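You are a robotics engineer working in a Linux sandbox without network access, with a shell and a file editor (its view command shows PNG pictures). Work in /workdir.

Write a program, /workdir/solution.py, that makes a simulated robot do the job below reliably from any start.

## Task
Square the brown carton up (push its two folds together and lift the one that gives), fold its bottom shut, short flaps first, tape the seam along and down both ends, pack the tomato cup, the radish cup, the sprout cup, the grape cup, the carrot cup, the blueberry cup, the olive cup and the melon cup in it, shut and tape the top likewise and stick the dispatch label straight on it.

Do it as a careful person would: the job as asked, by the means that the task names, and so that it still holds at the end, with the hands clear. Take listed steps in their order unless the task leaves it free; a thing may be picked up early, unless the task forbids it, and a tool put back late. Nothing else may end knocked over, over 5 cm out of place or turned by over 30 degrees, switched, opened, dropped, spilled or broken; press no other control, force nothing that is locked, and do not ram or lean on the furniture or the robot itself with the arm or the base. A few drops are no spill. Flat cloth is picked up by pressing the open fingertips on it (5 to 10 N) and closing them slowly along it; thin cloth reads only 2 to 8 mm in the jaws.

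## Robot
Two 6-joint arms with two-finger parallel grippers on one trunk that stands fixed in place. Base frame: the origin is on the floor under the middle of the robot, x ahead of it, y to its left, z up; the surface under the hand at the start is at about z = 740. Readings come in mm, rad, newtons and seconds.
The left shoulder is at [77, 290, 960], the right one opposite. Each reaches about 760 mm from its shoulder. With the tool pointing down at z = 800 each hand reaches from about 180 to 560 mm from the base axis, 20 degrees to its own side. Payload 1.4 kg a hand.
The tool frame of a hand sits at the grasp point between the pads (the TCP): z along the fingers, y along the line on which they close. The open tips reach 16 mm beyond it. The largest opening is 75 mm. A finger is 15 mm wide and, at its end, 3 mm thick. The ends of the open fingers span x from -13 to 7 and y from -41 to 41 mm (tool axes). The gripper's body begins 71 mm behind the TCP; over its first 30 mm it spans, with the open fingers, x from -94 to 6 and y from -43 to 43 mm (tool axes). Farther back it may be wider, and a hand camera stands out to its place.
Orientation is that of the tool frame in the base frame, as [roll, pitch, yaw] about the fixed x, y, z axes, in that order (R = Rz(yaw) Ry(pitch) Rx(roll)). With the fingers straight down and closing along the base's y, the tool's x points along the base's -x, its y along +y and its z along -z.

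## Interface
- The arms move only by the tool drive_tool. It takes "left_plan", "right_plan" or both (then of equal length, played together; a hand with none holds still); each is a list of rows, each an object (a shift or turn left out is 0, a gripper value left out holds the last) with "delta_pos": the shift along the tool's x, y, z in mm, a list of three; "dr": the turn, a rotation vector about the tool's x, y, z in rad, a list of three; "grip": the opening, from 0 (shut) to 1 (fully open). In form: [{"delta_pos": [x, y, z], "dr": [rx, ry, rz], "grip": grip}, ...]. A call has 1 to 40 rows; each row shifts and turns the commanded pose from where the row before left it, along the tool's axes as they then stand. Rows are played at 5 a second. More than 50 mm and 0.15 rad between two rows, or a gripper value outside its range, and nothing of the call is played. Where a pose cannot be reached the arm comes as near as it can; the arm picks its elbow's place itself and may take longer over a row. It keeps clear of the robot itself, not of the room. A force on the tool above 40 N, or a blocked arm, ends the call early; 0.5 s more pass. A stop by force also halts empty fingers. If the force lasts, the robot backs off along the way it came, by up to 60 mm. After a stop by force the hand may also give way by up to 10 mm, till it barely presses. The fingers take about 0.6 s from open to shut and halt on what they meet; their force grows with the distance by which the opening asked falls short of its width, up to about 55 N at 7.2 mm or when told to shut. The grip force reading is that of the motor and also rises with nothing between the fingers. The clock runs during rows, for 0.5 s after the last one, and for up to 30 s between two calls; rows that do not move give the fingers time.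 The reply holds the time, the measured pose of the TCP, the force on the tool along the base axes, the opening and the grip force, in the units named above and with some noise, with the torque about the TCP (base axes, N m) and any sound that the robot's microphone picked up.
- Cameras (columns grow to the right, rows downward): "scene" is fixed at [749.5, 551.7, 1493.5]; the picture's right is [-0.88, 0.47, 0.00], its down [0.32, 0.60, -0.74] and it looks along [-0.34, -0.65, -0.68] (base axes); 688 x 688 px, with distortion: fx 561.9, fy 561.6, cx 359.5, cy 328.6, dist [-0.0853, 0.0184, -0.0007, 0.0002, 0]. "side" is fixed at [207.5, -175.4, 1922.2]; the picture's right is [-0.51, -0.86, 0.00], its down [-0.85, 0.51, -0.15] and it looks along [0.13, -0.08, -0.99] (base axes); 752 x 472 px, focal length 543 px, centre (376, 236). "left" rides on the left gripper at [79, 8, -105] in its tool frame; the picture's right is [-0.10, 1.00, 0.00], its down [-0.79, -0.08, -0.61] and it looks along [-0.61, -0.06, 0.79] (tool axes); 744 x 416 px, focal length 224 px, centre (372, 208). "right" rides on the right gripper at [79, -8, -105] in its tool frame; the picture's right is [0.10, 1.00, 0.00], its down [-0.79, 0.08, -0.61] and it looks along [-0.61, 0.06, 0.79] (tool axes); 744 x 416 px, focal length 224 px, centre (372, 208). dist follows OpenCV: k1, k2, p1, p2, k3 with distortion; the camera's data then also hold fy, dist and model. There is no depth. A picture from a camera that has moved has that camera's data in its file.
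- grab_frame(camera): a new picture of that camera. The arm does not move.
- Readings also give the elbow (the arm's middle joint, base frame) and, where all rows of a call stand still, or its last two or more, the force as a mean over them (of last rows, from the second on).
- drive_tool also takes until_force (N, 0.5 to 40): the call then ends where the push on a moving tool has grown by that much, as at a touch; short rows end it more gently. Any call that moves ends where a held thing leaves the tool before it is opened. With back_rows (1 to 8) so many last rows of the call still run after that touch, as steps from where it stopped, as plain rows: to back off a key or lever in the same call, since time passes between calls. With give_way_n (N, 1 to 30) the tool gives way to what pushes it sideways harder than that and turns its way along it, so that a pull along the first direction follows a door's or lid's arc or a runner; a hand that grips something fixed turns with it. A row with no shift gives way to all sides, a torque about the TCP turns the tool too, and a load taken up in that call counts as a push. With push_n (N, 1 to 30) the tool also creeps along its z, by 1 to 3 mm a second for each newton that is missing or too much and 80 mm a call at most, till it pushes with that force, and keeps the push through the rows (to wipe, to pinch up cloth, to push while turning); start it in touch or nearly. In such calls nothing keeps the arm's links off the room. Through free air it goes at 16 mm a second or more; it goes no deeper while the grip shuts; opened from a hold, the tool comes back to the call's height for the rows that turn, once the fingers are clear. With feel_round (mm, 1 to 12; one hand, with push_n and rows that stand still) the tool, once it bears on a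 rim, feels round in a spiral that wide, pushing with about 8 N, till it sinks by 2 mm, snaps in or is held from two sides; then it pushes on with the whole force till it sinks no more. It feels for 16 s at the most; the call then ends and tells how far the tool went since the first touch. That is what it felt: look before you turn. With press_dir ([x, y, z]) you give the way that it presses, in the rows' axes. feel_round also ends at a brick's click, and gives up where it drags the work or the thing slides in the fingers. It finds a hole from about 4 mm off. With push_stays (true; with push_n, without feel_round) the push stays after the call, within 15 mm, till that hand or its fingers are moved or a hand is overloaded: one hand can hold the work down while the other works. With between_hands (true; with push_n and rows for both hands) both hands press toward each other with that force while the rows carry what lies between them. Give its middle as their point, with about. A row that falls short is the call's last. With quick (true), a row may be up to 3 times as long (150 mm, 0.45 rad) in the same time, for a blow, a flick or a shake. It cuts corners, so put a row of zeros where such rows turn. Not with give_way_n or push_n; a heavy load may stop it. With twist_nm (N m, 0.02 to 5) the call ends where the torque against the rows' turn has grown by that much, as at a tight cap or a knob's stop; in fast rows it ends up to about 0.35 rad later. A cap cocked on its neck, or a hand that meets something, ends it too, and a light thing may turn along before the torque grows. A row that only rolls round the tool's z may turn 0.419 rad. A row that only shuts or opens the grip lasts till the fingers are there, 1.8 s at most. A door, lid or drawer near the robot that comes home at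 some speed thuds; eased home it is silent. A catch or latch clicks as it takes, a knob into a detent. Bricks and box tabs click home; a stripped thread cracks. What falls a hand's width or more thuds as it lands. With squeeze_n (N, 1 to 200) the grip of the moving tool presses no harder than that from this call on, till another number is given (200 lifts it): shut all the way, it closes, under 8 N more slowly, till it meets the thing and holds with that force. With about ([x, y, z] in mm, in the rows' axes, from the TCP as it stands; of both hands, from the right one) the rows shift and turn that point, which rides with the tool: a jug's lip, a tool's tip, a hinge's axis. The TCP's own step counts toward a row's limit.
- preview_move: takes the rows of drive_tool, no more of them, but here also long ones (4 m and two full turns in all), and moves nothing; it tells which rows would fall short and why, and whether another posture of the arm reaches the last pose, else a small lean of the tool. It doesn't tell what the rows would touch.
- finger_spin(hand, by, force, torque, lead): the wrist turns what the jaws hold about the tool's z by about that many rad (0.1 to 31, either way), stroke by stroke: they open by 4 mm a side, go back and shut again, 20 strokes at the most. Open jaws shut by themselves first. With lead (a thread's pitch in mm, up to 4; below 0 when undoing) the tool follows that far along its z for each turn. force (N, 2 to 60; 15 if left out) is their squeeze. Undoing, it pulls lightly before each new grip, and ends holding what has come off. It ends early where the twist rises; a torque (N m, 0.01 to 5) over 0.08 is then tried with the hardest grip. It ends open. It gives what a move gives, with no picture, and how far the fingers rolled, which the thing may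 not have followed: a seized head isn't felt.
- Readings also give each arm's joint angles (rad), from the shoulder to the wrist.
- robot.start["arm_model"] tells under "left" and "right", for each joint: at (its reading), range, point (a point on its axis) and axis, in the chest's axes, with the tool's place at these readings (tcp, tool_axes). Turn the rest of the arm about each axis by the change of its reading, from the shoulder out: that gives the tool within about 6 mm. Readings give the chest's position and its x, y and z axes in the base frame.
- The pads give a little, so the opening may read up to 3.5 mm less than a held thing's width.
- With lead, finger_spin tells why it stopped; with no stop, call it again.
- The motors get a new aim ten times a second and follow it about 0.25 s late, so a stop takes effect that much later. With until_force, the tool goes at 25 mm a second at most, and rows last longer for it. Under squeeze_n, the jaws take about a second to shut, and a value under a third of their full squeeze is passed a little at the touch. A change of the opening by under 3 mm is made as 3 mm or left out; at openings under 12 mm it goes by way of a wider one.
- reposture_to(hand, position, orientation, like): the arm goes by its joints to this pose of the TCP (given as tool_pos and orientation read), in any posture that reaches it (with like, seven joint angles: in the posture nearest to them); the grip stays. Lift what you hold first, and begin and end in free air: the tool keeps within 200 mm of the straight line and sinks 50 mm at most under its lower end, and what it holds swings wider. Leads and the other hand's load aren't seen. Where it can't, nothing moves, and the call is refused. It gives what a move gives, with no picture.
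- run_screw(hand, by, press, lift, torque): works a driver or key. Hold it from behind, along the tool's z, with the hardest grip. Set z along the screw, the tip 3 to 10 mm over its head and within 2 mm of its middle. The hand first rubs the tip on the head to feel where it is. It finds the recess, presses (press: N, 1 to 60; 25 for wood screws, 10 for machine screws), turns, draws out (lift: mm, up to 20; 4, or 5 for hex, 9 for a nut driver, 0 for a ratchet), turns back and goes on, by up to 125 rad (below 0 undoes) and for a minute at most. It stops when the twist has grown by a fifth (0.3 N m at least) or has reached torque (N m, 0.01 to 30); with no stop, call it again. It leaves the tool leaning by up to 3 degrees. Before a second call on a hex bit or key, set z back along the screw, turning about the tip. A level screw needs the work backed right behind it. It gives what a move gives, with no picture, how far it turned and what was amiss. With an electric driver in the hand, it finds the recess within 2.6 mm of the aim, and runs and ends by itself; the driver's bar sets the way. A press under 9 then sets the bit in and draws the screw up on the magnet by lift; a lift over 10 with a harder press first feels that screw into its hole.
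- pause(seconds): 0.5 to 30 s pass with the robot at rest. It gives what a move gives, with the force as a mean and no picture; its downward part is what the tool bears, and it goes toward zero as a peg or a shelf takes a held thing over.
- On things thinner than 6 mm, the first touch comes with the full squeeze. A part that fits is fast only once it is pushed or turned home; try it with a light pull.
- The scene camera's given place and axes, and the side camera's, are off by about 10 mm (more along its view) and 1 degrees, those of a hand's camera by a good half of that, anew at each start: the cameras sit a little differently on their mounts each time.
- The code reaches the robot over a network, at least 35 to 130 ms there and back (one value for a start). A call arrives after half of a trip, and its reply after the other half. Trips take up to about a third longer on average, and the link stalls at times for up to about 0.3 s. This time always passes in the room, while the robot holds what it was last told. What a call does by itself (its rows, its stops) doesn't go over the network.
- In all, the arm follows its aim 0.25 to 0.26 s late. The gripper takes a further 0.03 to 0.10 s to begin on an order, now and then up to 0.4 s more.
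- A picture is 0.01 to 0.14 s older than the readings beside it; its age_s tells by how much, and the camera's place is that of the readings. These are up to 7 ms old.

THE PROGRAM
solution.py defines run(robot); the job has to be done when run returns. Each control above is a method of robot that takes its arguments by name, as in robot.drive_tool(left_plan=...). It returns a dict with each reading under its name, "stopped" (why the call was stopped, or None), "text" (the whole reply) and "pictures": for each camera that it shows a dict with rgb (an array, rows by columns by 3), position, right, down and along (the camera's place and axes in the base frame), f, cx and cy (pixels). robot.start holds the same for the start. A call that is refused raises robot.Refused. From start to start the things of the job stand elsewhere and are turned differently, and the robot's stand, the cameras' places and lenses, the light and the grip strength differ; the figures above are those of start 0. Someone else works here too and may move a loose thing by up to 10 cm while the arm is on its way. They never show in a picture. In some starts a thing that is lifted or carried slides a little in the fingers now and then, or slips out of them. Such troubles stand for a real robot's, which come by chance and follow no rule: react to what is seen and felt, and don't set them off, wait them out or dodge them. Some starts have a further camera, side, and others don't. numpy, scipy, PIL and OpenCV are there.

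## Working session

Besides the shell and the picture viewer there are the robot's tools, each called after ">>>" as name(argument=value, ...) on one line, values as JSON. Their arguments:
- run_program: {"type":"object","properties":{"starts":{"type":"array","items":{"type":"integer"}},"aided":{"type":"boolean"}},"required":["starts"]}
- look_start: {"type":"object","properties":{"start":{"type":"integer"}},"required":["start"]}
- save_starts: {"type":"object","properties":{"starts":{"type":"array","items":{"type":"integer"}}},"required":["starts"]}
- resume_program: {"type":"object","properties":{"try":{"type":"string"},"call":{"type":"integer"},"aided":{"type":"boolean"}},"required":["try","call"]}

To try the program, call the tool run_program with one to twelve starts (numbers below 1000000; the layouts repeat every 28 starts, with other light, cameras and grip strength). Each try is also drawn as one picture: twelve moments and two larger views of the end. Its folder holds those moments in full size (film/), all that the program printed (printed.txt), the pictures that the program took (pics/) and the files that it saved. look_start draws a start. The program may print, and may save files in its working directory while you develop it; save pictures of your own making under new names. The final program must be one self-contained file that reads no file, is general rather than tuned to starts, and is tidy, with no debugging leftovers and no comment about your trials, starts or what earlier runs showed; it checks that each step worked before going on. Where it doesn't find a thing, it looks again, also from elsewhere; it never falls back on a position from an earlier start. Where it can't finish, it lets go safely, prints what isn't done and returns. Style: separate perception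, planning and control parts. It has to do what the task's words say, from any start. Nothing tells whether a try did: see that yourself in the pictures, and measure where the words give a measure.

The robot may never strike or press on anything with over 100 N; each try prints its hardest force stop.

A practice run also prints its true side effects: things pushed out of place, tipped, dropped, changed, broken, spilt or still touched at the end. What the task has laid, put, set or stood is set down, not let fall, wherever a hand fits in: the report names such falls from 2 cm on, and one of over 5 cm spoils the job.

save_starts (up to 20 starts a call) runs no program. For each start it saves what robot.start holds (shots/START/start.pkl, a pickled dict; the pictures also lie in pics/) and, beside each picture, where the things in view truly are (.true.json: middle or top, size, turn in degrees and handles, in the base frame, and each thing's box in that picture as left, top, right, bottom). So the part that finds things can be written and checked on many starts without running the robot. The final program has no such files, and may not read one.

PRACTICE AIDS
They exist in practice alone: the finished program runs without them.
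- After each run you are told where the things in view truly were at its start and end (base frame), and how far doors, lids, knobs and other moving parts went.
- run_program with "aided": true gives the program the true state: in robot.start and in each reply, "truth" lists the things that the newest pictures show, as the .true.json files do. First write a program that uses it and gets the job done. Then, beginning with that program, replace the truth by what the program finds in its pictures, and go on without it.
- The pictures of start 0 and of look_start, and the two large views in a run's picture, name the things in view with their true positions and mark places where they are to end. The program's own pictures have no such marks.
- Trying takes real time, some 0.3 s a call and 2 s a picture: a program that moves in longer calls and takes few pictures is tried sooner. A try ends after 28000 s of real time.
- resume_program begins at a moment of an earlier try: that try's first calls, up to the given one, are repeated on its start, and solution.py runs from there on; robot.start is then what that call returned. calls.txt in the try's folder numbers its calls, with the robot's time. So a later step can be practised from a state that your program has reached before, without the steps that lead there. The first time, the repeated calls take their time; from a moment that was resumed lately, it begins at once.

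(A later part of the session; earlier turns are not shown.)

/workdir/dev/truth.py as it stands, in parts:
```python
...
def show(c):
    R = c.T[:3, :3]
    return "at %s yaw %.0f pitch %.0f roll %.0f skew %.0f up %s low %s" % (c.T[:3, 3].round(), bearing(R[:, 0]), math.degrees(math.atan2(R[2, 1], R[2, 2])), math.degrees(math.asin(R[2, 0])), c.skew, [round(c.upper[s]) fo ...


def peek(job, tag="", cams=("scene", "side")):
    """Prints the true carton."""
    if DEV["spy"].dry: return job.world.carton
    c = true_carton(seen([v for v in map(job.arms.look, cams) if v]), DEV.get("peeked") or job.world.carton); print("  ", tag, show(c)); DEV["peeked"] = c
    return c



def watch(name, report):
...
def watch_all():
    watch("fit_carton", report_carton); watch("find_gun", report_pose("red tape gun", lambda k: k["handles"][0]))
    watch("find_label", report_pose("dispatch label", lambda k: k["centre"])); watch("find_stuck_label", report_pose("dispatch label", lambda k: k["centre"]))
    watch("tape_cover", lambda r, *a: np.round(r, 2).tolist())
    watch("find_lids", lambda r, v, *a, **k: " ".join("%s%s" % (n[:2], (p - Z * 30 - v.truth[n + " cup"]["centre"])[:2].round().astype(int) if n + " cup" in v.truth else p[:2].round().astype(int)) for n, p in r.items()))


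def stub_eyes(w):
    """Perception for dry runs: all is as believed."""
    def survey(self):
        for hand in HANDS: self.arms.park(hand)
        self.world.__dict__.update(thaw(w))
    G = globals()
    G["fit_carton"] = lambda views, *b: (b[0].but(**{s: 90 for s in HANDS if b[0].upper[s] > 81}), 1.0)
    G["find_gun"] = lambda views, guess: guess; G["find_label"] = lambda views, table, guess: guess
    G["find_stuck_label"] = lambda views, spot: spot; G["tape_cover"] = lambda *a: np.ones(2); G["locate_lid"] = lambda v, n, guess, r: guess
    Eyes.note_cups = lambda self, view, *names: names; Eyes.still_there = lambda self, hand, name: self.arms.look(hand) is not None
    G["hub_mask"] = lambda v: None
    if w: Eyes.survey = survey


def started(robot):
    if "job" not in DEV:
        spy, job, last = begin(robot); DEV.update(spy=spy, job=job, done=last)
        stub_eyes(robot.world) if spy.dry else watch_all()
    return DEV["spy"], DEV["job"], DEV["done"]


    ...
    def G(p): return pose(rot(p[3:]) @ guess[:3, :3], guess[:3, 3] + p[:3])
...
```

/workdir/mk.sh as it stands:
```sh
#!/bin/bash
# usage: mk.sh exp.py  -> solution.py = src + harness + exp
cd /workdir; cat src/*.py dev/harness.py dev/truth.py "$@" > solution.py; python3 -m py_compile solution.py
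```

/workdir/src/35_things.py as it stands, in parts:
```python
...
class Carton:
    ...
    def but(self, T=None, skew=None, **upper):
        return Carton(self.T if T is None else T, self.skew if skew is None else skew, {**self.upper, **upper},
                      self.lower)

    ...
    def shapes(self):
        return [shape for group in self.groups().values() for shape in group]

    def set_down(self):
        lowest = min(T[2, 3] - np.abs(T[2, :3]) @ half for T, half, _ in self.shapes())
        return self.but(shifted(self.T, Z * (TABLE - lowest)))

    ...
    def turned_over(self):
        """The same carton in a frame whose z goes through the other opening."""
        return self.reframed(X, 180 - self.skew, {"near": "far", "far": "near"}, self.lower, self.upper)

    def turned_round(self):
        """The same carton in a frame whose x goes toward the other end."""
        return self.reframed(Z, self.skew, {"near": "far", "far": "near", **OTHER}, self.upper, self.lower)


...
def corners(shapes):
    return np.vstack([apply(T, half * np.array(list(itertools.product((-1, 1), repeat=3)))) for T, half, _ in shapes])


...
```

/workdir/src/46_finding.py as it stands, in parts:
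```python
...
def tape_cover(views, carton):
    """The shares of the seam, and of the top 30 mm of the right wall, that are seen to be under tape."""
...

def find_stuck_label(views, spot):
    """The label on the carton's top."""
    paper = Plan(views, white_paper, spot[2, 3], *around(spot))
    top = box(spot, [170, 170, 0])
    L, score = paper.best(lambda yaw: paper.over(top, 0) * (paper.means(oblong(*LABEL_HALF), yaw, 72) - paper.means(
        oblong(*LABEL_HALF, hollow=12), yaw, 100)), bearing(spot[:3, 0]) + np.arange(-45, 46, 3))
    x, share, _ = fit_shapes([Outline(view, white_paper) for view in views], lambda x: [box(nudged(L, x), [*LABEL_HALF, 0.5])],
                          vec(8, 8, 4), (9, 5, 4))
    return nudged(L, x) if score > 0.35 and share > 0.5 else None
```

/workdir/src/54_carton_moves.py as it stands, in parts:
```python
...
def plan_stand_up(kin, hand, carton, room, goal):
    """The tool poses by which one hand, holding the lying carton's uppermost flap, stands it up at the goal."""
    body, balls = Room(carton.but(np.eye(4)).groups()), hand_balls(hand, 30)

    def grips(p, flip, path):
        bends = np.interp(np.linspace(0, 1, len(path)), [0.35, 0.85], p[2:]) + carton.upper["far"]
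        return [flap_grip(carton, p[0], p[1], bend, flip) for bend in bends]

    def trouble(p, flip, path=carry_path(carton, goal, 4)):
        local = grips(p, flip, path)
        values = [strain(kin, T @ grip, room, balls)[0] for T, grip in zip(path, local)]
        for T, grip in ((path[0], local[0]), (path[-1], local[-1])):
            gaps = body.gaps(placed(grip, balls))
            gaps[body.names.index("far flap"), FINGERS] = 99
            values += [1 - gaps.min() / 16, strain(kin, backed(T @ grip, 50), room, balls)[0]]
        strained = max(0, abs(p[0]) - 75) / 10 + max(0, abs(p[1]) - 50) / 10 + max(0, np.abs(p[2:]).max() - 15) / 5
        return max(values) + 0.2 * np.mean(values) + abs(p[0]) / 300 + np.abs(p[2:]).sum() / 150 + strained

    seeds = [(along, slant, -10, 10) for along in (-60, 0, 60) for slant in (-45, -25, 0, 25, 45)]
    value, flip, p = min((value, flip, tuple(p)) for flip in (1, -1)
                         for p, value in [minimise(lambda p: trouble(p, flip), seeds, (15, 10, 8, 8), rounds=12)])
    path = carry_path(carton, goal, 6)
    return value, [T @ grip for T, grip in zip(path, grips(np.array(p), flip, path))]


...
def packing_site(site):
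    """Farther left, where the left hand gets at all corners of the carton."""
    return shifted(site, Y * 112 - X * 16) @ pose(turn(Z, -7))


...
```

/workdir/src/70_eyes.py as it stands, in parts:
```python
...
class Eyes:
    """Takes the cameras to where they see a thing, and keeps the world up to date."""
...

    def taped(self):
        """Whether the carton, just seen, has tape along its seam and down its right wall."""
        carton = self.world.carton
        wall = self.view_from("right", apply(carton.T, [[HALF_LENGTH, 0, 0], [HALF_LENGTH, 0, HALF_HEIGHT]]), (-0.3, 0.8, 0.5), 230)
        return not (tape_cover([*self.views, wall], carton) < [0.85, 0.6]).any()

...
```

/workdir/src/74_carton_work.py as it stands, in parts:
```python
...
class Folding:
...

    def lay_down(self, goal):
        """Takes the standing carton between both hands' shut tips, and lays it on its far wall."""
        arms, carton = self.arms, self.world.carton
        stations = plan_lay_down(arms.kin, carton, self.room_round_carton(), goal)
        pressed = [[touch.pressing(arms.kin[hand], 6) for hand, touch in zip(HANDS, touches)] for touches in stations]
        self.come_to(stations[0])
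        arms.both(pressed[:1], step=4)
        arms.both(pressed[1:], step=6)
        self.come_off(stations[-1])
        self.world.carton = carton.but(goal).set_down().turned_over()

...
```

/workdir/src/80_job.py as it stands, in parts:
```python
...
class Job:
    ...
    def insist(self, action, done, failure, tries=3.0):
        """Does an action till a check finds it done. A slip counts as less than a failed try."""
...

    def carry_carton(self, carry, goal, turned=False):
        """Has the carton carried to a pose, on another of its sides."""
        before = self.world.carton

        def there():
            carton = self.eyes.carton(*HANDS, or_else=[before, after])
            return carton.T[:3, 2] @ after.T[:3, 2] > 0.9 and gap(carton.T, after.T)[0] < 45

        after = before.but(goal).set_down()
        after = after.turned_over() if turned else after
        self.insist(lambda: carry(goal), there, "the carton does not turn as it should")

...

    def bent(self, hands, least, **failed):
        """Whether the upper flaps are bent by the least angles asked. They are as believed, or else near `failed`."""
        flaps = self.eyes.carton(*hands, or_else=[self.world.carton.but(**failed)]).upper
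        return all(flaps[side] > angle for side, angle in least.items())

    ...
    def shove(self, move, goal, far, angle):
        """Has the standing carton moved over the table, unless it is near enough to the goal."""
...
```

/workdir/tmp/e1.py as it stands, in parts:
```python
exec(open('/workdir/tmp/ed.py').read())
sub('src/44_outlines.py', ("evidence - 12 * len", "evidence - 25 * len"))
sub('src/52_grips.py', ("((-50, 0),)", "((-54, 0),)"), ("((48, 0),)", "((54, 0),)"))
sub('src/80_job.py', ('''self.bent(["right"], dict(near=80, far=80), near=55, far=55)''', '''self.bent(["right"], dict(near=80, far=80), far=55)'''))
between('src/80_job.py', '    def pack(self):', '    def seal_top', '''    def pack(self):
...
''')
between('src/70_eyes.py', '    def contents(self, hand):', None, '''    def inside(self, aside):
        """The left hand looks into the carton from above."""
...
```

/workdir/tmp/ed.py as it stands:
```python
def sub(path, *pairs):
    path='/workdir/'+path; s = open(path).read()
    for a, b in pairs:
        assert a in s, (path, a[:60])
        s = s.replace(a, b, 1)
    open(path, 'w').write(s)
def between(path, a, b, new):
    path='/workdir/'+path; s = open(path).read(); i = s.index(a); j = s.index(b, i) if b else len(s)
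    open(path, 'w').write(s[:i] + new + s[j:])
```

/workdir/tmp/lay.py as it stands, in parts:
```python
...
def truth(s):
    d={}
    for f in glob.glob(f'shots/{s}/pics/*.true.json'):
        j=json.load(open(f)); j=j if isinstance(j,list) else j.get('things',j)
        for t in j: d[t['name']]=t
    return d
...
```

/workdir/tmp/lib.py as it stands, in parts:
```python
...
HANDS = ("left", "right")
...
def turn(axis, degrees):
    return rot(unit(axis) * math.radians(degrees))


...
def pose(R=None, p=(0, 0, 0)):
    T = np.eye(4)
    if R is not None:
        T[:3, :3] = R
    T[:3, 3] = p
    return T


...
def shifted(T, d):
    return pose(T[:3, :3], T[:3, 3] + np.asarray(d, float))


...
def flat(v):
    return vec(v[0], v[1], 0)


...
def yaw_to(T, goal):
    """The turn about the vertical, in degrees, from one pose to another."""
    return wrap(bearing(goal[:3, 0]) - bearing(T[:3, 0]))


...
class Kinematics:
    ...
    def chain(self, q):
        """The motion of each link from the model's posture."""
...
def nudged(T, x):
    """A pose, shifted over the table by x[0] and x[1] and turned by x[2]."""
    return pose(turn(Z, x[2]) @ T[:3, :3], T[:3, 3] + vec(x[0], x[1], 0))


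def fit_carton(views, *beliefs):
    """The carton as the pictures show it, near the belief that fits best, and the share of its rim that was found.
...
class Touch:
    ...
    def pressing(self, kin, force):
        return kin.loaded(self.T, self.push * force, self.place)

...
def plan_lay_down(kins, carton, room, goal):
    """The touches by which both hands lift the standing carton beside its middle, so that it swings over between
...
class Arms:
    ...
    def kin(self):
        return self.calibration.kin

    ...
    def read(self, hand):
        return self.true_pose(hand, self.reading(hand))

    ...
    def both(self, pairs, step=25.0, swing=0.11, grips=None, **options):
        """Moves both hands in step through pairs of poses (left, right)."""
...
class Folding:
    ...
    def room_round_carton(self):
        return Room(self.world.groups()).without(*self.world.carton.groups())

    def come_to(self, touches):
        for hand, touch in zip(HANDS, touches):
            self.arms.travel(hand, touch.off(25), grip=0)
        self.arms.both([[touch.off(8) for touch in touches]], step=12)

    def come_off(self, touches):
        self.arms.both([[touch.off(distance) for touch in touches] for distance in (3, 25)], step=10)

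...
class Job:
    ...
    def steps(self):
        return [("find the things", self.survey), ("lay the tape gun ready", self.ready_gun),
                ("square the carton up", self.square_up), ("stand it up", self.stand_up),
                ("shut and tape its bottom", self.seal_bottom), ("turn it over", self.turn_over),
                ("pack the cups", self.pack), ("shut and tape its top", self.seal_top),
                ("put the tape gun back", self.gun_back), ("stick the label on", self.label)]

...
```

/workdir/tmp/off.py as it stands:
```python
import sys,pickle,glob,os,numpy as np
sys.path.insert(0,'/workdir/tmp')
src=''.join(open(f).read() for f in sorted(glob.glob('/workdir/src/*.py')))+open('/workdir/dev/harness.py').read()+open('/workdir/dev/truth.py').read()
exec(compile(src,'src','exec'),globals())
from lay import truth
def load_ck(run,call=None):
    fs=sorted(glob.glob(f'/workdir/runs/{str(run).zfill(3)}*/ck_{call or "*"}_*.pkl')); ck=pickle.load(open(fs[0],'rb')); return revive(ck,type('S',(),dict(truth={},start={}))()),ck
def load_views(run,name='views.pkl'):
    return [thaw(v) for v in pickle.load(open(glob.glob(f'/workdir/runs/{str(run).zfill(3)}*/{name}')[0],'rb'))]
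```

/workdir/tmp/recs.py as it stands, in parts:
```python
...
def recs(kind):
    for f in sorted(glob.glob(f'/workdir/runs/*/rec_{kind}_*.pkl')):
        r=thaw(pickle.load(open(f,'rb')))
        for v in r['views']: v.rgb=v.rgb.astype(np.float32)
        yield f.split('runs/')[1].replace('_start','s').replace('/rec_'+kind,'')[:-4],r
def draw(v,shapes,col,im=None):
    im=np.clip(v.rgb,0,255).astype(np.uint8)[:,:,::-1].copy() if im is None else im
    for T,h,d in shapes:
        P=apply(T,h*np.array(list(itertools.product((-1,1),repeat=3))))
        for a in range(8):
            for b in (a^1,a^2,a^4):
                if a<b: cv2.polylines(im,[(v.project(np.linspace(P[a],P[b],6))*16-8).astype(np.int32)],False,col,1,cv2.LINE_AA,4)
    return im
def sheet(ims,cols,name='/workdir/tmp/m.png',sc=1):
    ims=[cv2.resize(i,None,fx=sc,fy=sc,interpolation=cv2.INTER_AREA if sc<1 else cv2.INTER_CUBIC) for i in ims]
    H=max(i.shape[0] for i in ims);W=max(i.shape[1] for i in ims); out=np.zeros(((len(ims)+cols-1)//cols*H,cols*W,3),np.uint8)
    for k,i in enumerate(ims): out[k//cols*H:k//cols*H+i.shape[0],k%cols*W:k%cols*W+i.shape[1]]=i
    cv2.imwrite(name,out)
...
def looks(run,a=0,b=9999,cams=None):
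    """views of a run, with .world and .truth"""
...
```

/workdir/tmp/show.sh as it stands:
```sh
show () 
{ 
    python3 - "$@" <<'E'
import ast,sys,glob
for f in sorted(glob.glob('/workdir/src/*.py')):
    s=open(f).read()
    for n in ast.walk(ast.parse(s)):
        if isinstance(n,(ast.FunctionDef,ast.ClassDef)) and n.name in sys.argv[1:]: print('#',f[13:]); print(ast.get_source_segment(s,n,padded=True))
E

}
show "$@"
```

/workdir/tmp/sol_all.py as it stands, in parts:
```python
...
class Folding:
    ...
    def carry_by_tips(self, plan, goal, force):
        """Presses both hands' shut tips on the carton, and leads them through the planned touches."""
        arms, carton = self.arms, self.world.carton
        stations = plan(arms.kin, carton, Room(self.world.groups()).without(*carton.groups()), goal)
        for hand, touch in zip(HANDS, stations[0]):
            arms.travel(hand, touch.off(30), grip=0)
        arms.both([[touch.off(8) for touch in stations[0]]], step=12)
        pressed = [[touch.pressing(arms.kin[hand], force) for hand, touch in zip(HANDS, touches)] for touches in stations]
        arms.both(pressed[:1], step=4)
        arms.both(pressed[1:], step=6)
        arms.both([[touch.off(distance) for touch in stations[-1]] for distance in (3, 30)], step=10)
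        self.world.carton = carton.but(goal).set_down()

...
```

```bash
cd /workdir && cat dev/x12.py | head -20; sed -n 130,208p dev/truth.py | cut -c1-170 | head -60; cat > dev/x15.py <<'E'


def run(robot):
    spy, job, last = started(robot)
    arms, carton, f = job.arms, job.world.carton, job.folding
    goal = job.site @ pose(turn(X, -90), Y * 40)
    stations = plan_lay_down(arms.kin, carton, f.room_round_carton(), goal)
    print([np.round(t.place).tolist() for t in stations[0]], [np.round(t.T[:3, 2], 2).tolist() for t in stations[0]])
    pressed = [[touch.pressing(arms.kin[hand], 6) for hand, touch in zip(HANDS, touches)] for touches in stations]
    f.come_to(stations[0])
    arms.both(pressed[:1], step=4)
    for p in pressed[1:]:
        arms.both([p], step=6)
        peek(job, "", ("scene", "side", "left", "right"))
    f.come_off(stations[-1])
    peek(job)
E
./mk.sh dev/x15.py
```

```text
def run(robot):
    spy, job, last = started(robot); arms = job.arms; t = job.taping
    t.bias = job.world.carton.T[:3, 1] * 0
    watch_tape()
    t.roll(("top", -122, 25, 0, 2), step=6)
    t.roll(("left edge", 45, 25, 0, 5), ("left", 5, 25, 0, 5))
    t.roll(("left", 10, 25, 0, -3))
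    t.roll(("left", 30, 25, 0, -10))
    t.roll(("left", 50, 25, 0, -17))
    t.roll(("left", 68, 25, 0, -24))
    for off, s, slope in ((10, 68, 28), (50, 66, 55), (85, 64, 75), (110, 62, 86)):
        t.roll(("left", s, slope, 0, off), step=12)
        if "snap" in arms.heard: break
    job.handling.leave_gun(job.gun_rest, TAPING_GRIP)
    job.eyes.carton(*HANDS); print(tape_cover(job.eyes.views, job.world.carton))
    names = [f.__name__ for _, f in job.steps()]
    for name in names[names.index(last) + 1 if last in names else 0:]:
        log("=====", name)
        try: getattr(job, name)()
        except Trouble as e: print("FAILED in", name, "call", spy.calls, e); log(traceback.format_exc()); DEV["failed"] = True; break
        except Exception: print("FAILED in", name, "call", spy.calls, "".join(traceback.format_exc().splitlines(True)[-7:])); DEV["failed"] = True; break
        DEV["done"] = name; checkpoint(job, name)
        if name == until: break
    return spy, job


def why(kin, T, room, tool_balls, skip=None):
    q = kin.inverse(T)
    if q is None: return "unreachable"
    b = arm_balls(kin, q, tool_balls); g = room.gaps(b)
    if skip is not None: g[:, skip] = 999
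    s, k = np.unravel_index(g.argmin(), g.shape); m = np.minimum(q - kin.low, kin.high - q)
    other = "" if room.balls is None else " arm %.0f" % arm_gap(b, room.balls)
    return "j%d %.2f %s/b%d %.0f%s" % (m.argmin(), m.min(), room.names[s], k, g.min(), other)


def gun_true(t, guess):
    def G(p): return pose(rot(p[3:]) @ guess[:3, :3], guess[:3, 3] + p[:3])
    def res(p):
        g = G(p); u = g[:3, 0]
        return np.r_[g[:3, 3] - t['handles'][0], apply(g, [93.2, 17.5, 0]) - t['centre'], wrap(bearing(u) - t['yaw']) * min(1, norm(u[:2]) * 3 + 0.2),
                     math.degrees(math.acos(g[2, 2])) - t['tilt'], p[3:] * 3]
    return G(least_squares(res, np.zeros(6), x_scale=[1, 1, 1, .01, .01, .01]).x)


def watch_tape(cams=("scene",)):
    _roll = Taping.roll
    def roll(self, *st, **k):
        _roll(self, *st, **k); heard = self.arms.heard
        if DEV["spy"].dry: return
        t = seen([v for v in map(self.arms.look, cams) if v]); G0 = self.arms.read("right") @ inv(self.grip); c = self.world.carton
        s = "   %-28s read %s" % (st[-1], apply(inv(c.T), apply(G0, ROLLER)).round())
        if "red tape gun" in t:
            G = gun_true(t["red tape gun"], G0); s += " true %s b%.0f" % (apply(inv(c.T), apply(G, ROLLER)).round(), math.degrees(math.atan2(-G[2, 0], G[2, 1])))
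        k = true_carton(t, c); print(s, "c", (inv(c.T) @ k.T)[:2, 3].round(), round(bearing(k.T[:3, 0])), round(k.upper["near"]), round(k.upper["far"]), heard[7:12])
    Taping.roll = roll


def cups_in(job):
    c = job.world.carton
    return " ".join("%s%s%s" % (n[:2], apply(inv(c.T), k["centre"])[:2].round().astype(int), "t%d" % k["tilt"] if k["tilt"] else "") for n, k in DEV["spy"].truth.items() 




_both = Arms.both
def both_logged(self, *a, **k):
    f = sys._getframe(1)
    if f.f_code.co_name == "press_through" and max(f.f_locals.get("lags", [0])) > 8: log("lags", np.round(f.f_locals["lags"][1:]), f.f_locals["k"])
    return _both(self, *a, **k)
Arms.both = both_logged
_travel = Arms.travel
def travel_logged(self, hand, goal, grip=None, room=None, pace=1.0):
    try: return _travel(self, hand, goal, grip, room, pace)
    except Trouble as e:
```

>>> resume_program(try="126_start317", call=371, aided=true)

```text
start 317: the program ran to its end; ended at 827 s after 39 calls; force stops 0; side effects: cup carton back bottom is still touched; picture: runs/127_start317/film.png
truly, at the start (base frame, mm): brown carton middle [458.0, 63.0, 742.0], turned -113.0 degrees; tomato cup middle [482.0, 371.0, 770.0], turned 51.0 degrees; brown carton inside top [419.0, 79.0, 828.0], turned -113.0 degrees; radish cup middle [332.0, -514.0, 770.0], turned -168.0 degrees; sprout cup middle [376.0, 298.0, 770.0], turned -93.0 degrees; grape cup middle [384.0, 392.0, 770.0], turned 114.0 degrees; carrot cup middle [576.0, 261.0, 770.0], turned 0.0 degrees; blueberry cup middle [666.0, 238.0, 770.0], turned -51.0 degrees; olive cup middle [629.0, 66.0, 770.0], turned -99.0 degrees; melon cup middle [755.0, 394.0, 770.0], turned -133.0 degrees; dispatch label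 middle [603.0, -493.0, 815.0], turned -119.0 degrees; brown carton back bottom flap middle [308.0, -58.0, 752.0], turned to 0.0 degrees (shut 90.0, open 0.0); brown carton right bottom flap middle [296.0, -97.0, 745.0], turned to -0.0 degrees (shut 90.0, open 0.0); brown carton back wall middle [392.0, -94.0, 752.0], turned to 178.0 degrees (shut 90.0, open 0.0); brown carton front bottom flap middle [374.0, 98.0, 742.0], turned to 0.0 degrees (shut 90.0, open 0.0); brown carton left bottom flap middle [393.0, 134.0, 749.0], turned to 0.0 degrees (shut 90.0, open 0.0)
truly, at the end (base frame, mm): brown carton middle [536.0, -52.0, 886.0], turned 90.0 degrees; tomato cup middle [482.0, 371.0, 770.0], turned 51.0 degrees; brown carton inside top [450.0, -46.0, 929.0], turned 90.0 degrees; radish cup middle [332.0, -514.0, 770.0], turned -168.0 degrees; sprout cup middle [376.0, 298.0, 770.0], turned -93.0 degrees; grape cup middle [384.0, 392.0, 770.0], turned 114.0 degrees; carrot cup middle [576.0, 261.0, 770.0], turned 0.0 degrees; blueberry cup middle [666.0, 238.0, 770.0], turned -51.0 degrees; olive cup middle [474.0, 275.0, 770.0], turned -51.0 degrees; melon cup middle [755.0, 394.0, 770.0], turned -133.0 degrees; dispatch label middle [603.0, -493.0, 815.0], turned -119.0 degrees; brown carton left wall middle [449.0, -180.0, 905.0], turned to 92.1 degrees (shut 90.0, open 0.0); brown carton right bottom flap middle [451.0, 34.0, 917.0], turned to 93.3 degrees (shut 90.0, open 0.0); brown carton right wall middle [449.0, 71.0, 870.0], turned to 92.1 degrees (shut 90.0, open 0.0); brown carton left top flap middle [448.0, -191.0, 818.0], turned to 1.0 degrees (shut 90.0, open 0.0); brown carton left bottom flap middle [448.0, -132.0, 942.0], turned to 91.6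 degrees (shut 90.0, open 0.0)
truly, parts that move: brown carton back bottom flap turns from 90 (shut) to 0 (open) degrees: 0 at the start, -7.6 to 90.3 on the way, 90.2 at the end; brown carton right bottom flap turns from 90 (shut) to 0 (open) degrees: -0 at the start, -0 to 154.4 on the way, 93.3 at the end; brown carton back wall turns from 90 (shut) to 0 (open) degrees: 178 at the start, 45 to 178 on the way, 87.9 at the end; brown carton front bottom flap turns from 90 (shut) to 0 (open) degrees: 0 at the start, -5.1 to 90.5 on the way, 90.2 at the end; brown carton left bottom flap turns from 90 (shut) to 0 (open) degrees: 0 at the start, 0 to 151.7 on the way, 91.6 at the end; brown carton left wall turns from 90 (shut) to 0 (open) degrees: 2 at the start, 2 to 120.2 on the way, 92.1 at the end; brown carton left top flap turns from 90 (shut) to 0 (open) degrees: 0 at the start, 0 to 3 on the way, 1 at the end; brown carton back top flap turns from 90 (shut) to 0 (open) degrees: 0 at the start, 0 to 2 on the way, 0.8 at the end
resumed at 371 off 1.2
[[345.0, 45.0, 858.0], [359.0, -213.0, 858.0]] [[0.35, -0.89, -0.28], [0.08, 0.93, -0.37]]
    at [410. -79. 874.] yaw -88 pitch -0 roll -0 skew 92 up [93, 92, 89, 89] low [0, 1, 0, 0]
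    at [413. -76. 874.] yaw -91 pitch -0 roll -0 skew 92 up [93, 92, 89, 89] low [0, 1, 0, 0]
    at [413. -76. 874.] yaw -91 pitch -0 roll -0 skew 92 up [93, 92, 89, 89] low [0, 1, 0, 0]
    at [413. -76. 874.] yaw -91 pitch -0 roll -0 skew 92 up [93, 92, 90, 89] low [0, 1, 0, 0]
    at [424. -74. 874.] yaw -90 pitch -0 roll -0 skew 92 up [93, 92, 90, 89] low [0, 1, 0, 0]
    at [450. -74. 872.] yaw -90 pitch -1 roll -0 skew 92 up [93, 92, 90, 89] low [0, 1, 0, 0]
    at [449. -55. 887.] yaw -90 pitch -1 roll 8 skew 92 up [93, 92, 90, 89] low [0, 1, 0, 0]
```

```bash
cd /workdir && grep -v " look \|^      " runs/127_start317/trace.txt | cut -c1-140 | tail -12; cat > tmp/a.py <<'E'
exec(open('/workdir/tmp/recs.py').read())
vs=looks('127_start317'); print(len(vs))
ims=[]
for v in vs[:8]:
    if v.camera in HANDS: ims.append(draw(v,[],0)[60:,150:600])
sheet(ims,2)
E
python3 tmp/a.py
```

```text
373 799.6 come_to:2792     L[335  82 863] e[-1 -1 -1] a0 F[0 0 1] o0.0 
374 800.9 come_to:2792     R[ 372 -261  996] e[1 2 0] a0 F[-2  0 -1] o0.0 
375 806.6 come_to:2792     R[ 358 -249  865] e[ 0  2 -1] a1 F[ 0 -1  1] o0.0 
376 807.6 come_to:2793     L[334  65 864] e[-4 -1  0] a0 F[-1  1  4] o0.0 R[ 355 -232  865] e[-2  2 -2] a1 F[ 2 -3 -2] o0.0 
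377 808.9 run:3636         L[336  59 865] e[ 1  4 -2] a1 F[-3 18  4] o0.0 R[ 358 -227  863] e[ 3 -4 -6] a3 F[  3 -18  -4] o0.0 
378 810.7 run:3638         L[339  60 895] e[ 4  4 -7] a3 F[ 2 18 -6] o0.0 R[ 359 -227  897] e[ 4 -3 -7] a3 F[  2 -17  -5] o0.0 
383 814.5 run:3638         L[280  54 945] e[-2  0  1] a1 F[ 2 -1  0] o0.0 R[ 297 -224  946] e[0 3 0] a0 F[ 3  0 -2] o0.0 
388 816.0 run:3638         L[279  53 936] e[-2 -1 -1] a0 F[-1  1  4] o0.0 R[ 296 -224  940] e[-1  3  1] a1 F[0 1 2] o0.0 
393 818.9 run:3638         L[330  54 936] e[ 0 -1  1] a0 F[-3  0  3] o0.0 R[ 343 -222  938] e[-2  2  1] a1 F[-2  2  1] o0.0 
398 821.9 run:3638         L[372  54 931] e[-5 -2 10] a3 F[-4  0  6] o0.0 R[ 390 -219  925] e[-3  3  2] a1 F[-4  0  2] o0.0 
403 824.9 run:3638         L[403  53 926] e[-15  -4  30] a10 F[-7  5 17] o0.0 R[ 434 -220  900] e[0 0 2] a1 F[-4 -2  1] o0.0 
408 826.8 come_off:2796    L[403  81 925] e[-18  -5  32] a11 F[-4  0 16] o0.0 R[ 437 -247  897] e[0 2 2] a0 F[-4  3  2] o0.0 
26
```

View /workdir/tmp/m.png

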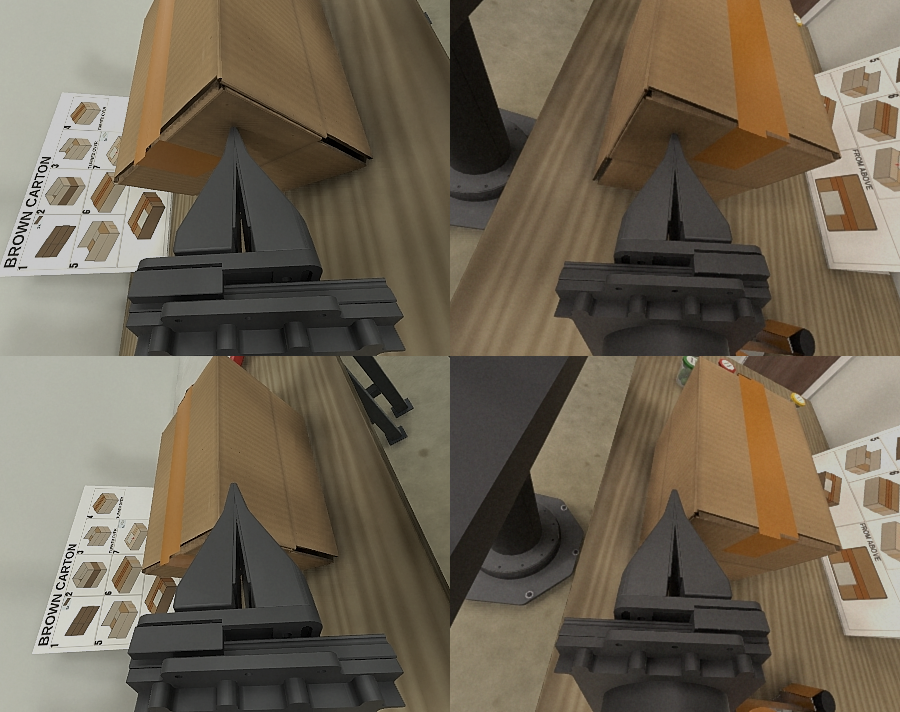

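```bash
cd /workdir && sed -n 75,110p src/35_things.py; bash tmp/show.sh packing_site nudged corners next_shove lies_near | cut -c1-160
```

```text
    def shapes(self):
        return [shape for group in self.groups().values() for shape in group]

    def set_down(self):
        lowest = min(T[2, 3] - np.abs(T[2, :3]) @ half for T, half, _ in self.shapes())
        return self.but(shifted(self.T, Z * (TABLE - lowest)))

    def reframed(self, axis, skew, swap, upper, lower):
        return Carton(self.T @ pose(turn(axis, 180)), skew, *({s: flaps[swap.get(s, s)] for s in SIDES} for flaps in (upper, lower)))

    def turned_over(self):
        """The same carton in a frame whose z goes through the other opening."""
        return self.reframed(X, 180 - self.skew, {"near": "far", "far": "near"}, self.lower, self.upper)

    def turned_round(self):
        """The same carton in a frame whose x goes toward the other end."""
        return self.reframed(Z, self.skew, {"near": "far", "far": "near", **OTHER}, self.upper, self.lower)


def lying_carton(corner, along, skew):
    """The carton on its long wall, given the left end of that wall on the table and the way along it."""
    middle = corner + along * (HALF_LENGTH + HALF_WIDTH * cosd(skew)) + Z * (BOARD + HALF_WIDTH * sind(skew))
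    return Carton(pose(axes_zx(cross(along, Z), along), middle), skew)


def corners(shapes):
    return np.vstack([apply(T, half * np.array(list(itertools.product((-1, 1), repeat=3)))) for T, half, _ in shapes])


def cup_shape(foot):
    return drum(pose(None, foot + Z * CUP_HEIGHT / 2), CUP_RADIUS + 1, CUP_HEIGHT / 2)


def lying_cup(middle, way):
    """The frame of a cup on its side: at its foot, with z toward the lid, which faces the given way, and x downward."""
# 10_geometry.py
def lies_near(T, goal, far, angle):
    """Whether a thing on the table is within so many mm and degrees of a place."""
    return norm(flat(T[:3, 3] - goal[:3, 3])) < far and abs(yaw_to(T, goal)) < angle
# 35_things.py
def corners(shapes):
    return np.vstack([apply(T, half * np.array(list(itertools.product((-1, 1), repeat=3)))) for T, half, _ in shapes])
# 44_outlines.py
def nudged(T, x):
    """A pose, shifted over the table by x[0] and x[1] and turned by x[2]."""
    return pose(turn(Z, x[2]) @ T[:3, :3], T[:3, 3] + vec(x[0], x[1], 0))
# 54_carton_moves.py
def next_shove(carton, goal):
    """The pose to which the standing carton is pushed next on its way to the goal, and for each hand the wall and
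    the end of it. Fingers slide on the walls, so each kind of shove leaves one way of moving out."""
    swing, aside = yaw_to(carton.T, goal), (goal[:3, 3] - carton.T[:3, 3]) @ carton.T[:3, 0]
    if abs(swing) > 25:
        walls = {hand: max(SIDES, key=lambda side: carton.but(goal).wall(side)[0][1, 1] * SIDE[hand]) for hand in HANDS}
        return goal, {hand: (walls[hand], -np.sign(swing)) for hand in HANDS}
    if abs(aside) > 15:
        return shifted(carton.T, carton.T[:3, 0] * aside), {hand: (hand, 0) for hand in HANDS}
    ahead = {hand: apply(inv(carton.T) @ goal, -X * SIDE[hand] * HALF_LENGTH)[1] > 0 for hand in HANDS}
    return shifted(goal, -goal[:3, 0] * aside), {hand: ("near", SIDE[hand]) if ahead[hand] else ("far", -SIDE[hand]) for hand in HANDS}
# 54_carton_moves.py
def packing_site(site):
    """Farther left, where the left hand gets at all corners of the carton."""
    return shifted(site, Y * 112 - X * 16) @ pose(turn(Z, -7))
```

```bash
cd /workdir && python3 - <<'E'
exec(open('/workdir/tmp/ed.py').read())
sub('src/35_things.py',('''    def reframed(self''','''    def in_place_of(self, other):
        """Turned and shifted over the table, so that it takes up much the same room as the other."""
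        turned = self.but(nudged(self.T, [0, 0, yaw_to(self.T, other.T)]))
        here, there = ((points.min(0) + points.max(0)) / 2 for points in (corners(turned.shapes()), corners(other.shapes())))
        return self.but(shifted(turned.T, flat(there - here)))

    def reframed(self'''))
sub('src/46_finding.py',('''def find_stuck_label''','''def tape_fit(views, carton):
    """How well the tape is seen where it should be on a carton that is taped at one of its openings."""
    carton = carton if carton.upper["near"] > 80 else carton.turned_over()
    covers = np.append(tape_cover(views, carton), tape_cover(views, carton.turned_round()))
    return np.nansum(covers) / max(1, np.isfinite(covers).sum())


def find_stuck_label'''))
sub('src/70_eyes.py',('''    def taped(self):''','''    def side_by_tape(self, *cartons):
        """Shut at one opening, the carton has the same outline on any side. So its tape tells which of the given
        ways the carton, just seen, is turned."""
        seen = self.world.carton
        others = [fit_carton(self.views, carton.in_place_of(seen))[0] for carton in cartons if carton.T[:3, 2] @ seen.T[:3, 2] < 0.5]
        self.world.carton = max([seen, *others], key=lambda carton: tape_fit(self.views, carton) + 0.2 * (carton is seen))

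    def taped(self):'''))
between('src/80_job.py','    def carry_carton(','    def bent(','''    def tip_carton(self, action, after):
        """Has an action turn the carton onto another of its sides."""
        def tipped():
            self.eyes.carton(*HANDS, or_else=[before, after])
            if max(after.lower.values()) > 80:
                self.eyes.side_by_tape(before, after)
            return self.world.carton.T[:3, 2] @ after.T[:3, 2] > 0.9

        before = self.world.carton
        self.insist(action, tipped, "the carton does not turn as it should", tries=4)

    def stand_carton(self, goal):
        self.tip_carton(lambda: self.folding.stand_up(goal), self.world.carton.but(goal).set_down())
        self.shove(self.folding.slide, goal, 40, 12)

    def stand_up(self):
        self.stand_carton(shifted(self.site, -X * 10) @ pose(turn(Z, -5)))

    def turn_over(self):
        def lay_down():
            self.shove(self.folding.steer, self.site, 25, 8)
            self.folding.lay_down(goal, next(forces))

        goal, forces = self.site @ pose(turn(X, -90), Y * 40), itertools.chain((6, 8), itertools.repeat(10))
        self.tip_carton(lay_down, self.world.carton.but(goal).set_down().turned_over())
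        self.stand_carton(packing_site(self.site))

''')
sub('src/74_carton_work.py',('def lay_down(self, goal):','def lay_down(self, goal, force):'),('touch.pressing(arms.kin[hand], 6) for hand, touch in zip(HANDS, touches)] for','touch.pressing(arms.kin[hand], force) for hand, touch in zip(HANDS, touches)] for'))
sub('src/54_carton_moves.py',('''        strained = max(0, abs(p[0]) - 75) / 10 + max(0, abs(p[1]) - 50) / 10 + max(0, np.abs(p[2:]).max() - 15) / 5
''','''        strained = np.maximum(0, np.abs(p - [0, 0, 0, -3.5]) - [75, 50, 15, 11.5]) @ [0.1, 0.1, 0.2, 0.3]
'''),('seeds = [(along, slant, -10, 10)','seeds = [(along, slant, -10, 7)'),('''stands it up at the goal."""
    body''','''stands it up at the goal.
    The flap may bend a little on the way, but not so far inward that it stays in the way of the short ones."""
    body'''))
sub('dev/truth.py',('''    G["hub_mask"]''','''    Eyes.side_by_tape = lambda self, *c: None
    G["hub_mask"]'''),('''    watch("tape_cover", lambda r, *a: np.round(r, 2).tolist())''','''    watch("tape_cover", lambda r, *a: np.round(r, 2).tolist()); watch("tape_fit", lambda r, v, c: "%.2f %s" % (r, show(c)))'''))
E
grep -n "def nudged" src/*.py; ./mk.sh dev/x8.py; ./dry.sh 126_start317 371 2
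```

```text
src/44_outlines.py:123:def nudged(T, x):
[turn_over 400] [pack 616] [seal_top 834] [gun_back 850] [label 877] t=1644
DRY OK
```

```bash
cd /workdir && cat > until.sh <<'E'
#!/bin/bash
# until.sh step -> dev build that stops after that step
cd /workdir; printf '\n\ndef run(robot):\n    steps(robot, "%s")\n' $1 > dev/xu.py; ./mk.sh dev/xu.py
E
chmod +x until.sh; ./until.sh turn_over
```

```text
(no output)
```

>>> resume_program(try="126_start317", call=371, aided=true)

```text
start 317: the program ran to its end; ended at 945 s after 55 calls; force stops 0; side effects: none; picture: runs/128_start317/film.png
truly, at the start (base frame, mm): brown carton middle [458.0, 63.0, 742.0], turned -113.0 degrees; tomato cup middle [482.0, 371.0, 770.0], turned 51.0 degrees; brown carton inside top [419.0, 79.0, 828.0], turned -113.0 degrees; radish cup middle [332.0, -514.0, 770.0], turned -168.0 degrees; sprout cup middle [376.0, 298.0, 770.0], turned -93.0 degrees; grape cup middle [384.0, 392.0, 770.0], turned 114.0 degrees; carrot cup middle [576.0, 261.0, 770.0], turned 0.0 degrees; blueberry cup middle [666.0, 238.0, 770.0], turned -51.0 degrees; olive cup middle [629.0, 66.0, 770.0], turned -99.0 degrees; melon cup middle [755.0, 394.0, 770.0], turned -133.0 degrees; dispatch label middle [603.0, -493.0, 815.0], turned -119.0 degrees; brown carton back bottom flap middle [308.0, -58.0, 752.0], turned to 0.0 degrees (shut 90.0, open 0.0); brown carton right bottom flap middle [296.0, -97.0, 745.0], turned to -0.0 degrees (shut 90.0, open 0.0); brown carton back wall middle [392.0, -94.0, 752.0], turned to 178.0 degrees (shut 90.0, open 0.0); brown carton front bottom flap middle [374.0, 98.0, 742.0], turned to 0.0 degrees (shut 90.0, open 0.0); brown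 carton left bottom flap middle [393.0, 134.0, 749.0], turned to 0.0 degrees (shut 90.0, open 0.0)
truly, at the end (base frame, mm): brown carton middle [309.0, 43.0, 790.0], turned 85.0 degrees; tomato cup middle [482.0, 371.0, 770.0], turned 51.0 degrees; brown carton inside top [395.0, 35.0, 748.0], turned 85.0 degrees; radish cup middle [332.0, -514.0, 770.0], turned -168.0 degrees; sprout cup middle [376.0, 298.0, 770.0], turned -93.0 degrees; grape cup middle [384.0, 392.0, 770.0], turned 114.0 degrees; carrot cup middle [576.0, 261.0, 770.0], turned 0.0 degrees; blueberry cup middle [666.0, 238.0, 770.0], turned -51.0 degrees; olive cup middle [474.0, 275.0, 770.0], turned -51.0 degrees; melon cup middle [755.0, 394.0, 770.0], turned -133.0 degrees; dispatch label middle [603.0, -493.0, 815.0], turned -119.0 degrees; brown carton left top flap middle [383.0, -94.0, 877.0], turned to 0.9 degrees (shut 90.0, open 0.0); brown carton front top flap middle [312.0, 42.0, 881.0], turned to 4.9 degrees (shut 90.0, open 0.0); brown carton right top flap middle [407.0, 157.0, 877.0], turned to 0.5 degrees (shut 90.0, open 0.0); brown carton back top flap middle [480.0, 20.0, 881.0], turned to 1.4 degrees (shut 90.0, open 0.0); brown carton left wall middle [383.0, -95.0, 790.0], turned to 92.1 degrees (shut 90.0, open 0.0)
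truly, parts that move: brown carton back bottom flap turns from 90 (shut) to 0 (open) degrees: 0 at the start, 0 to 90.3 on the way, 90.1 at the end; brown carton right bottom flap turns from 90 (shut) to 0 (open) degrees: -0 at the start, -0 to 93.3 on the way, 92.2 at the end; brown carton back wall turns from 90 (shut) to 0 (open) degrees: 178 at the start, 87.9 to 178 on the way, 87.9 at the end; brown carton front bottom flap turns from 90 (shut) to 0 (open) degrees: 0 at the start, 0 to 90.2 on the way, 90.2 at the end; brown carton left bottom flap turns from 90 (shut) to 0 (open) degrees: 0 at the start, 0 to 91.6 on the way, 91.6 at the end; brown carton left wall turns from 90 (shut) to 0 (open) degrees: 92.1 at the start, 92.1 to 92.1 on the way, 92.1 at the end; brown carton right wall turns from 90 (shut) to 0 (open) degrees: 92.1 at the start, 92.1 to 92.1 on the way, 92.1 at the end; brown carton right top flap turns from 90 (shut) to 0 (open) degrees: -0 at the start, -0 to 0.5 on the way, 0.5 at the end
resumed at 371 off 1.2
[turn_over 426]
```

```bash
cd /workdir && grep -v " look \|find_lids\|hand_view\|tape_cover" runs/128_start317/trace.txt | cut -c1-140 | tail -48
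```

```text
375 806.7 come_to:2813     R[ 357 -249  865] e[-1  2 -1] a1 F[-2  2  2] o0.0 
376 807.7 come_to:2814     L[334  65 864] e[-3 -1 -1] a0 F[0 1 4] o0.0 R[ 355 -232  865] e[-2  2 -2] a1 F[ 0 -1 -1] o0.0 
377 809.1 lay_down:2825    L[336  59 865] e[ 1  4 -2] a1 F[-1 19  3] o0.0 R[ 358 -227  863] e[ 4 -4 -5] a3 F[ -2 -13   3] o0.0 
378 817.8 lay_down:2826    L[375  53 930] e[-7 -3 12] a4 F[-5  2  9] o0.0 R[ 396 -220  922] e[-1  2  2] a0 F[-4 -2  3] o0.0 
379 820.0 lay_down:2826    L[406  52 926] e[-12  -5  30] a10 F[-6  6 17] o0.0 R[ 434 -220  898] e[0 0 1] a1 F[-3 -2  2] o0.0 
380 821.4 come_off:2817    L[407  78 925] e[-14  -7  32] a11 F[-2 -2 15] o0.0 R[ 436 -246  897] e[-1  2  1] a0 F[1 2 1] o0.0 
      fit_carton 0.91 at [478. -59. 829.] yaw -96 pitch 90 roll 0 skew 89 up [2, -1, 2, -2] low [92, 92, 89, 89]
            true at [434. -54. 874.] yaw -96 pitch 180 roll -0 skew 88 up [2, 1, 2, -2] low [93, 92, 90, 90]
      fit_carton 0.93 at [435. -55. 874.] yaw -96 pitch 0 roll 0 skew 92 up [92, 92, 88, 89] low [0, 0, 0, 0]
            true at [434. -54. 874.] yaw -96 pitch -0 roll -0 skew 92 up [93, 92, 90, 90] low [0, 1, 0, 0]
      tape_fit 0.00 at [478. -59. 829.] yaw -96 pitch 90 roll 0 skew 89 up [2, -1, 2, -2] low [92, 92, 89, 89]
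      tape_fit 1.00 at [435. -55. 874.] yaw -96 pitch 0 roll 0 skew 92 up [92, 92, 88, 89] low [0, 0, 0, 0]
387 847.0 come_to:2813     L[440 107 911] e[0 0 0] a0 F[0 0 0] o0.0 
388 851.8 come_to:2813     R[ 409 -214  911] e[-2  2  0] a0 F[2 0 1] o0.0 
389 852.8 come_to:2814     L[437  91 910] e[-2  0 -2] a1 F[-3  2 -1] o0.0 R[ 409 -197  911] e[-3  3  0] a1 F[-5 -1  0] o0.0 
390 854.0 press_through:2861 L[437  84 911] e[ 0  3 -1] a1 F[-7  3 -1] o0.0 R[ 410 -191  911] e[-2 -1 -1] a1 F[-4 -3  0] o0.0 
391 855.2 press_through:2861 L[436  69 910] e[-1  5 -3] a1 F[-2  3  0] o0.0 R[ 411 -205  911] e[ 0 -1 -2] a1 F[ 0  0 -1] o0.0 
392 856.2 press_through:2861 L[434  53 911] e[-1  4 -2] a1 F[-2  5 -2] o0.0 R[ 410 -221  911] e[ 0 -2 -1] a2 F[ 4 -1 -1] o0.0 
393 857.7 come_off:2817    L[435  78 909] e[-2  0 -2] a0 F[ 4 -2  0] o0.0 R[ 407 -245  912] e[-1  2  1] a0 F[ 3  0 -1] o0.0 
      fit_carton 0.96 at [434. -83. 874.] yaw -95 pitch 0 roll 0 skew 92 up [92, 92, 86, 89] low [0, 0, 0, 0]
            true at [433. -83. 874.] yaw -95 pitch -0 roll -0 skew 92 up [93, 92, 90, 90] low [0, 1, 0, 0]
400 872.9 come_to:2813     L[383  91 868] e[ 0  1 -1] a1 F[0 0 0] o0.0 
401 880.9 come_to:2813     R[ 355 -243  873] e[-1  1  0] a1 F[-1  3  3] o0.0 
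402 881.9 come_to:2814     L[380  75 869] e[-2  1  0] a0 F[-2  1  3] o0.0 R[ 357 -226  872] e[-1  1  0] a1 F[ 1 -3 -3] o0.0 
403 883.4 lay_down:2825    L[379  67 869] e[ 1  5 -1] a1 F[-2 15  5] o0.0 R[ 358 -219  873] e[ 2 -3 -3] a2 F[  1 -16  -4] o0.0 
404 892.2 lay_down:2826    L[372  61 927] e[4 4 1] a2 F[-3 11  6] o0.0 R[ 381 -227  925] e[ 0 -5 -7] a3 F[-3 -9  1] o0.0 
405 895.2 lay_down:2826    L[427  62 899] e[1 4 4] a1 F[-4 12  6] o0.0 R[ 441 -224  894] e[ 1 -5 -5] a3 F[ -2 -10   1] o0.0 
406 896.7 come_off:2817    L[429  87 892] e[1 0 0] a0 F[ 3 -2 -6] o0.0 R[ 443 -248  897] e[0 0 1] a0 F[-5  4  2] o0.0 
      fit_carton 0.92 at [437. -78. 829.] yaw -88 pitch 90 roll 0 skew 88 up [1, 1, 2, 1] low [92, 92, 89, 86]
            true at [436. -77. 829.] yaw -88 pitch 90 roll 0 skew 88 up [0, 1, 2, -1] low [92, 92, 89, 90]
      fit_carton 0.84 at [393. -78. 874.] yaw -87 pitch 0 roll 0 skew 90 up [92, 92, 89, 89] low [0, 0, 0, 0]
            true at [436. -77. 829.] yaw -88 pitch -90 roll 0 skew 92 up [92, 92, 90, 89] low [0, 1, -1, 0]
      tape_fit 1.00 at [437. -78. 829.] yaw -88 pitch 90 roll 0 skew 88 up [1, 1, 2, 1] low [92, 92, 89, 86]
      tape_fit 0.00 at [393. -78. 874.] yaw -87 pitch 0 roll 0 skew 90 up [92, 92, 89, 89] low [0, 0, 0, 0]
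413 922.3 park:2190        R[ 128 -560  987] e[-2  1  2] a1 F[ 0  3 -1] o0.0 
414 924.9 stand_up:2797    L[272 -67 930] e[-1  0  0] a0 F[ 0 -1  3] o54.4 
415 926.5 stand_up:2798    L[329 -84 924] e[-1  1  1] a1 F[-1  4  2] o54.4 
416 927.9 stand_up:2799    L[329 -85 925] e[0 0 1] a0 F[-1  2  2] o2.8 
417 933.5 stand_up:2803    L[475  21 906] e[0 1 2] a1 F[ 0 -2  2] o2.8 
418 934.3 let_go:2170      L[475  21 905] e[0 1 2] a1 F[1 0 2] o2.8 
419 935.7 let_go:2171      L[473  21 903] e[-2  0  0] a0 F[ 1 -1  0] o49.6 
420 937.1 stand_up:2806    L[470  39 953] e[ 0  0 -1] a0 F[ 5 -4  1] o49.6 
      fit_carton 0.96 at [395.  33. 796.] yaw -95 pitch 0 roll 0 skew 87 up [2, 3, 4, 3] low [92, 92, 89, 86]
            true at [395.  31. 790.] yaw -95 pitch 0 roll -0 skew 88 up [0, 1, 5, 1] low [92, 92, 89, 86]
      fit_carton 0.88 at [439.  25. 829.] yaw -95 pitch 90 roll 0 skew 90 up [-3, 4, 5, -17] low [92, 92, 89, 86]
            true at [395.  31. 790.] yaw -95 pitch 0 roll -0 skew 88 up [0, 1, 5, 1] low [92, 92, 89, 86]
      tape_fit 1.00 at [395.  33. 796.] yaw -95 pitch 0 roll 0 skew 87 up [2, 3, 4, 3] low [92, 92, 89, 86]
      tape_fit 0.00 at [439.  25. 829.] yaw -95 pitch 90 roll 0 skew 90 up [-3, 4, 5, -17] low [92, 92, 89, 86]
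```

```bash
cd /workdir && bash tmp/show.sh plan_steering minimise tool_at axes_zx arm_gap | cut -c1-170; grep -n "^FINGERS\|^TIP\|^SIDE\b\|^HANDS" src/*.py
```

```text
# 10_geometry.py
def axes_zx(z, x):
    z = unit(z)
    x = unit(np.asarray(x, float) - z * np.dot(x, z))
    return np.column_stack([x, cross(z, x), z])
# 10_geometry.py
def tool_at(place, R, point):
    """The pose with these axes that has one of its points at the place."""
    return pose(R, place - R @ point)
# 10_geometry.py
def minimise(cost, seeds, spread, rounds=14, brood=14, seed=1):
    """A small evolution strategy: the best parameters near the seeds, and their cost."""
    random = np.random.default_rng(seed)
    spread = np.asarray(spread, float)
    pool = sorted(((cost(np.asarray(s, float)), k, np.asarray(s, float)) for k, s in enumerate(seeds)))
    for k in range(rounds):
        parents = pool[:max(1, 4 - 4 * k // rounds)]
        scale = 0.85 ** (k * 14 / rounds)
        for j in range(brood):
            child = parents[j % len(parents)][2] + random.normal(0, 1, len(spread)) * spread * scale
            pool.append((cost(child), len(seeds) + k * brood + j, child))
        pool = sorted(pool)[:4]
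    return pool[0][2], pool[0][0]
# 30_body.py
def arm_gap(a, b):
    """The free distance between the balls of two arms, less what the robot itself keeps round their links."""
    reach = [balls[:, 3] + np.pad(LINK_MARGINS, (len(balls) - len(LINK_MARGINS), 0)) for balls in (a, b)]
    return float((np.sqrt(((a[:, None, :3] - b[None, :, :3]) ** 2).sum(2)) - reach[0][:, None] - reach[1]).min())
# 54_carton_moves.py
def plan_steering(kins, carton, room, goal, spots):
    """The touches by which the hands, each at its spot on a wall, push the standing carton to the goal."""
    far, angle = gap(carton.T, carton.but(goal).set_down().T)
    path = [carton.but(blend(carton.T, goal, s)).set_down() for s in np.linspace(0, 1, 3 if far + 140 * angle < 70 else 7)]
    tested = [0, len(path) // 3, 2 * len(path) // 3, len(path) - 1]
    bodies = {k: Room(path[k].groups()) for k in tested}

    def pushes(hand, p, stages):
        return {k: wall_push(path[k], *spots[hand], *(p[:3] + (p[3:] - p[:3]) * k / (len(path) - 1))) for k in stages}

    def trouble(hand, p):
        balls, values = hand_balls(hand, 0), []
        for k, (touch, off) in pushes(hand, p, bodies).items():
            T = touch.off(25 if k in (0, len(path) - 1) else 0)
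            values += [strain(kins[hand], T, room, balls, want=35)[0], (off - 6) / 16,
                       1 - bodies[k].clearance(placed(touch.T, balls[len(FINGERS):])) / 25,
                       1.5 - bodies[k].clearance(placed(touch.off(25), balls)) / 10]
        return max(values) + 0.5 * np.mean(np.maximum(values, 0)) + norm(p[:3] - p[3:]) / 600

    def best(hand):
        seeds = [(-SIDE[hand] * head, lean, roll) * 2 for head in (0, 30, 60, 90, 120) for lean in (15, 40, 70) for roll in (-60, 0, 60)]
        p, _ = minimise(lambda p: trouble(hand, p), seeds, (15, 8, 20) * 2, rounds=20)
        return [touch for touch, _ in pushes(hand, p, range(len(path))).values()]

    return list(zip(*map(best, HANDS)))
src/10_geometry.py:21:HANDS = ("left", "right")
src/10_geometry.py:22:SIDE = {"left": 1, "right": -1}
src/30_body.py:6:TIP = vec(-3, 0, 16)
src/30_body.py:16:FINGERS = list(range(2 * len(FINGER_BALLS)))
```

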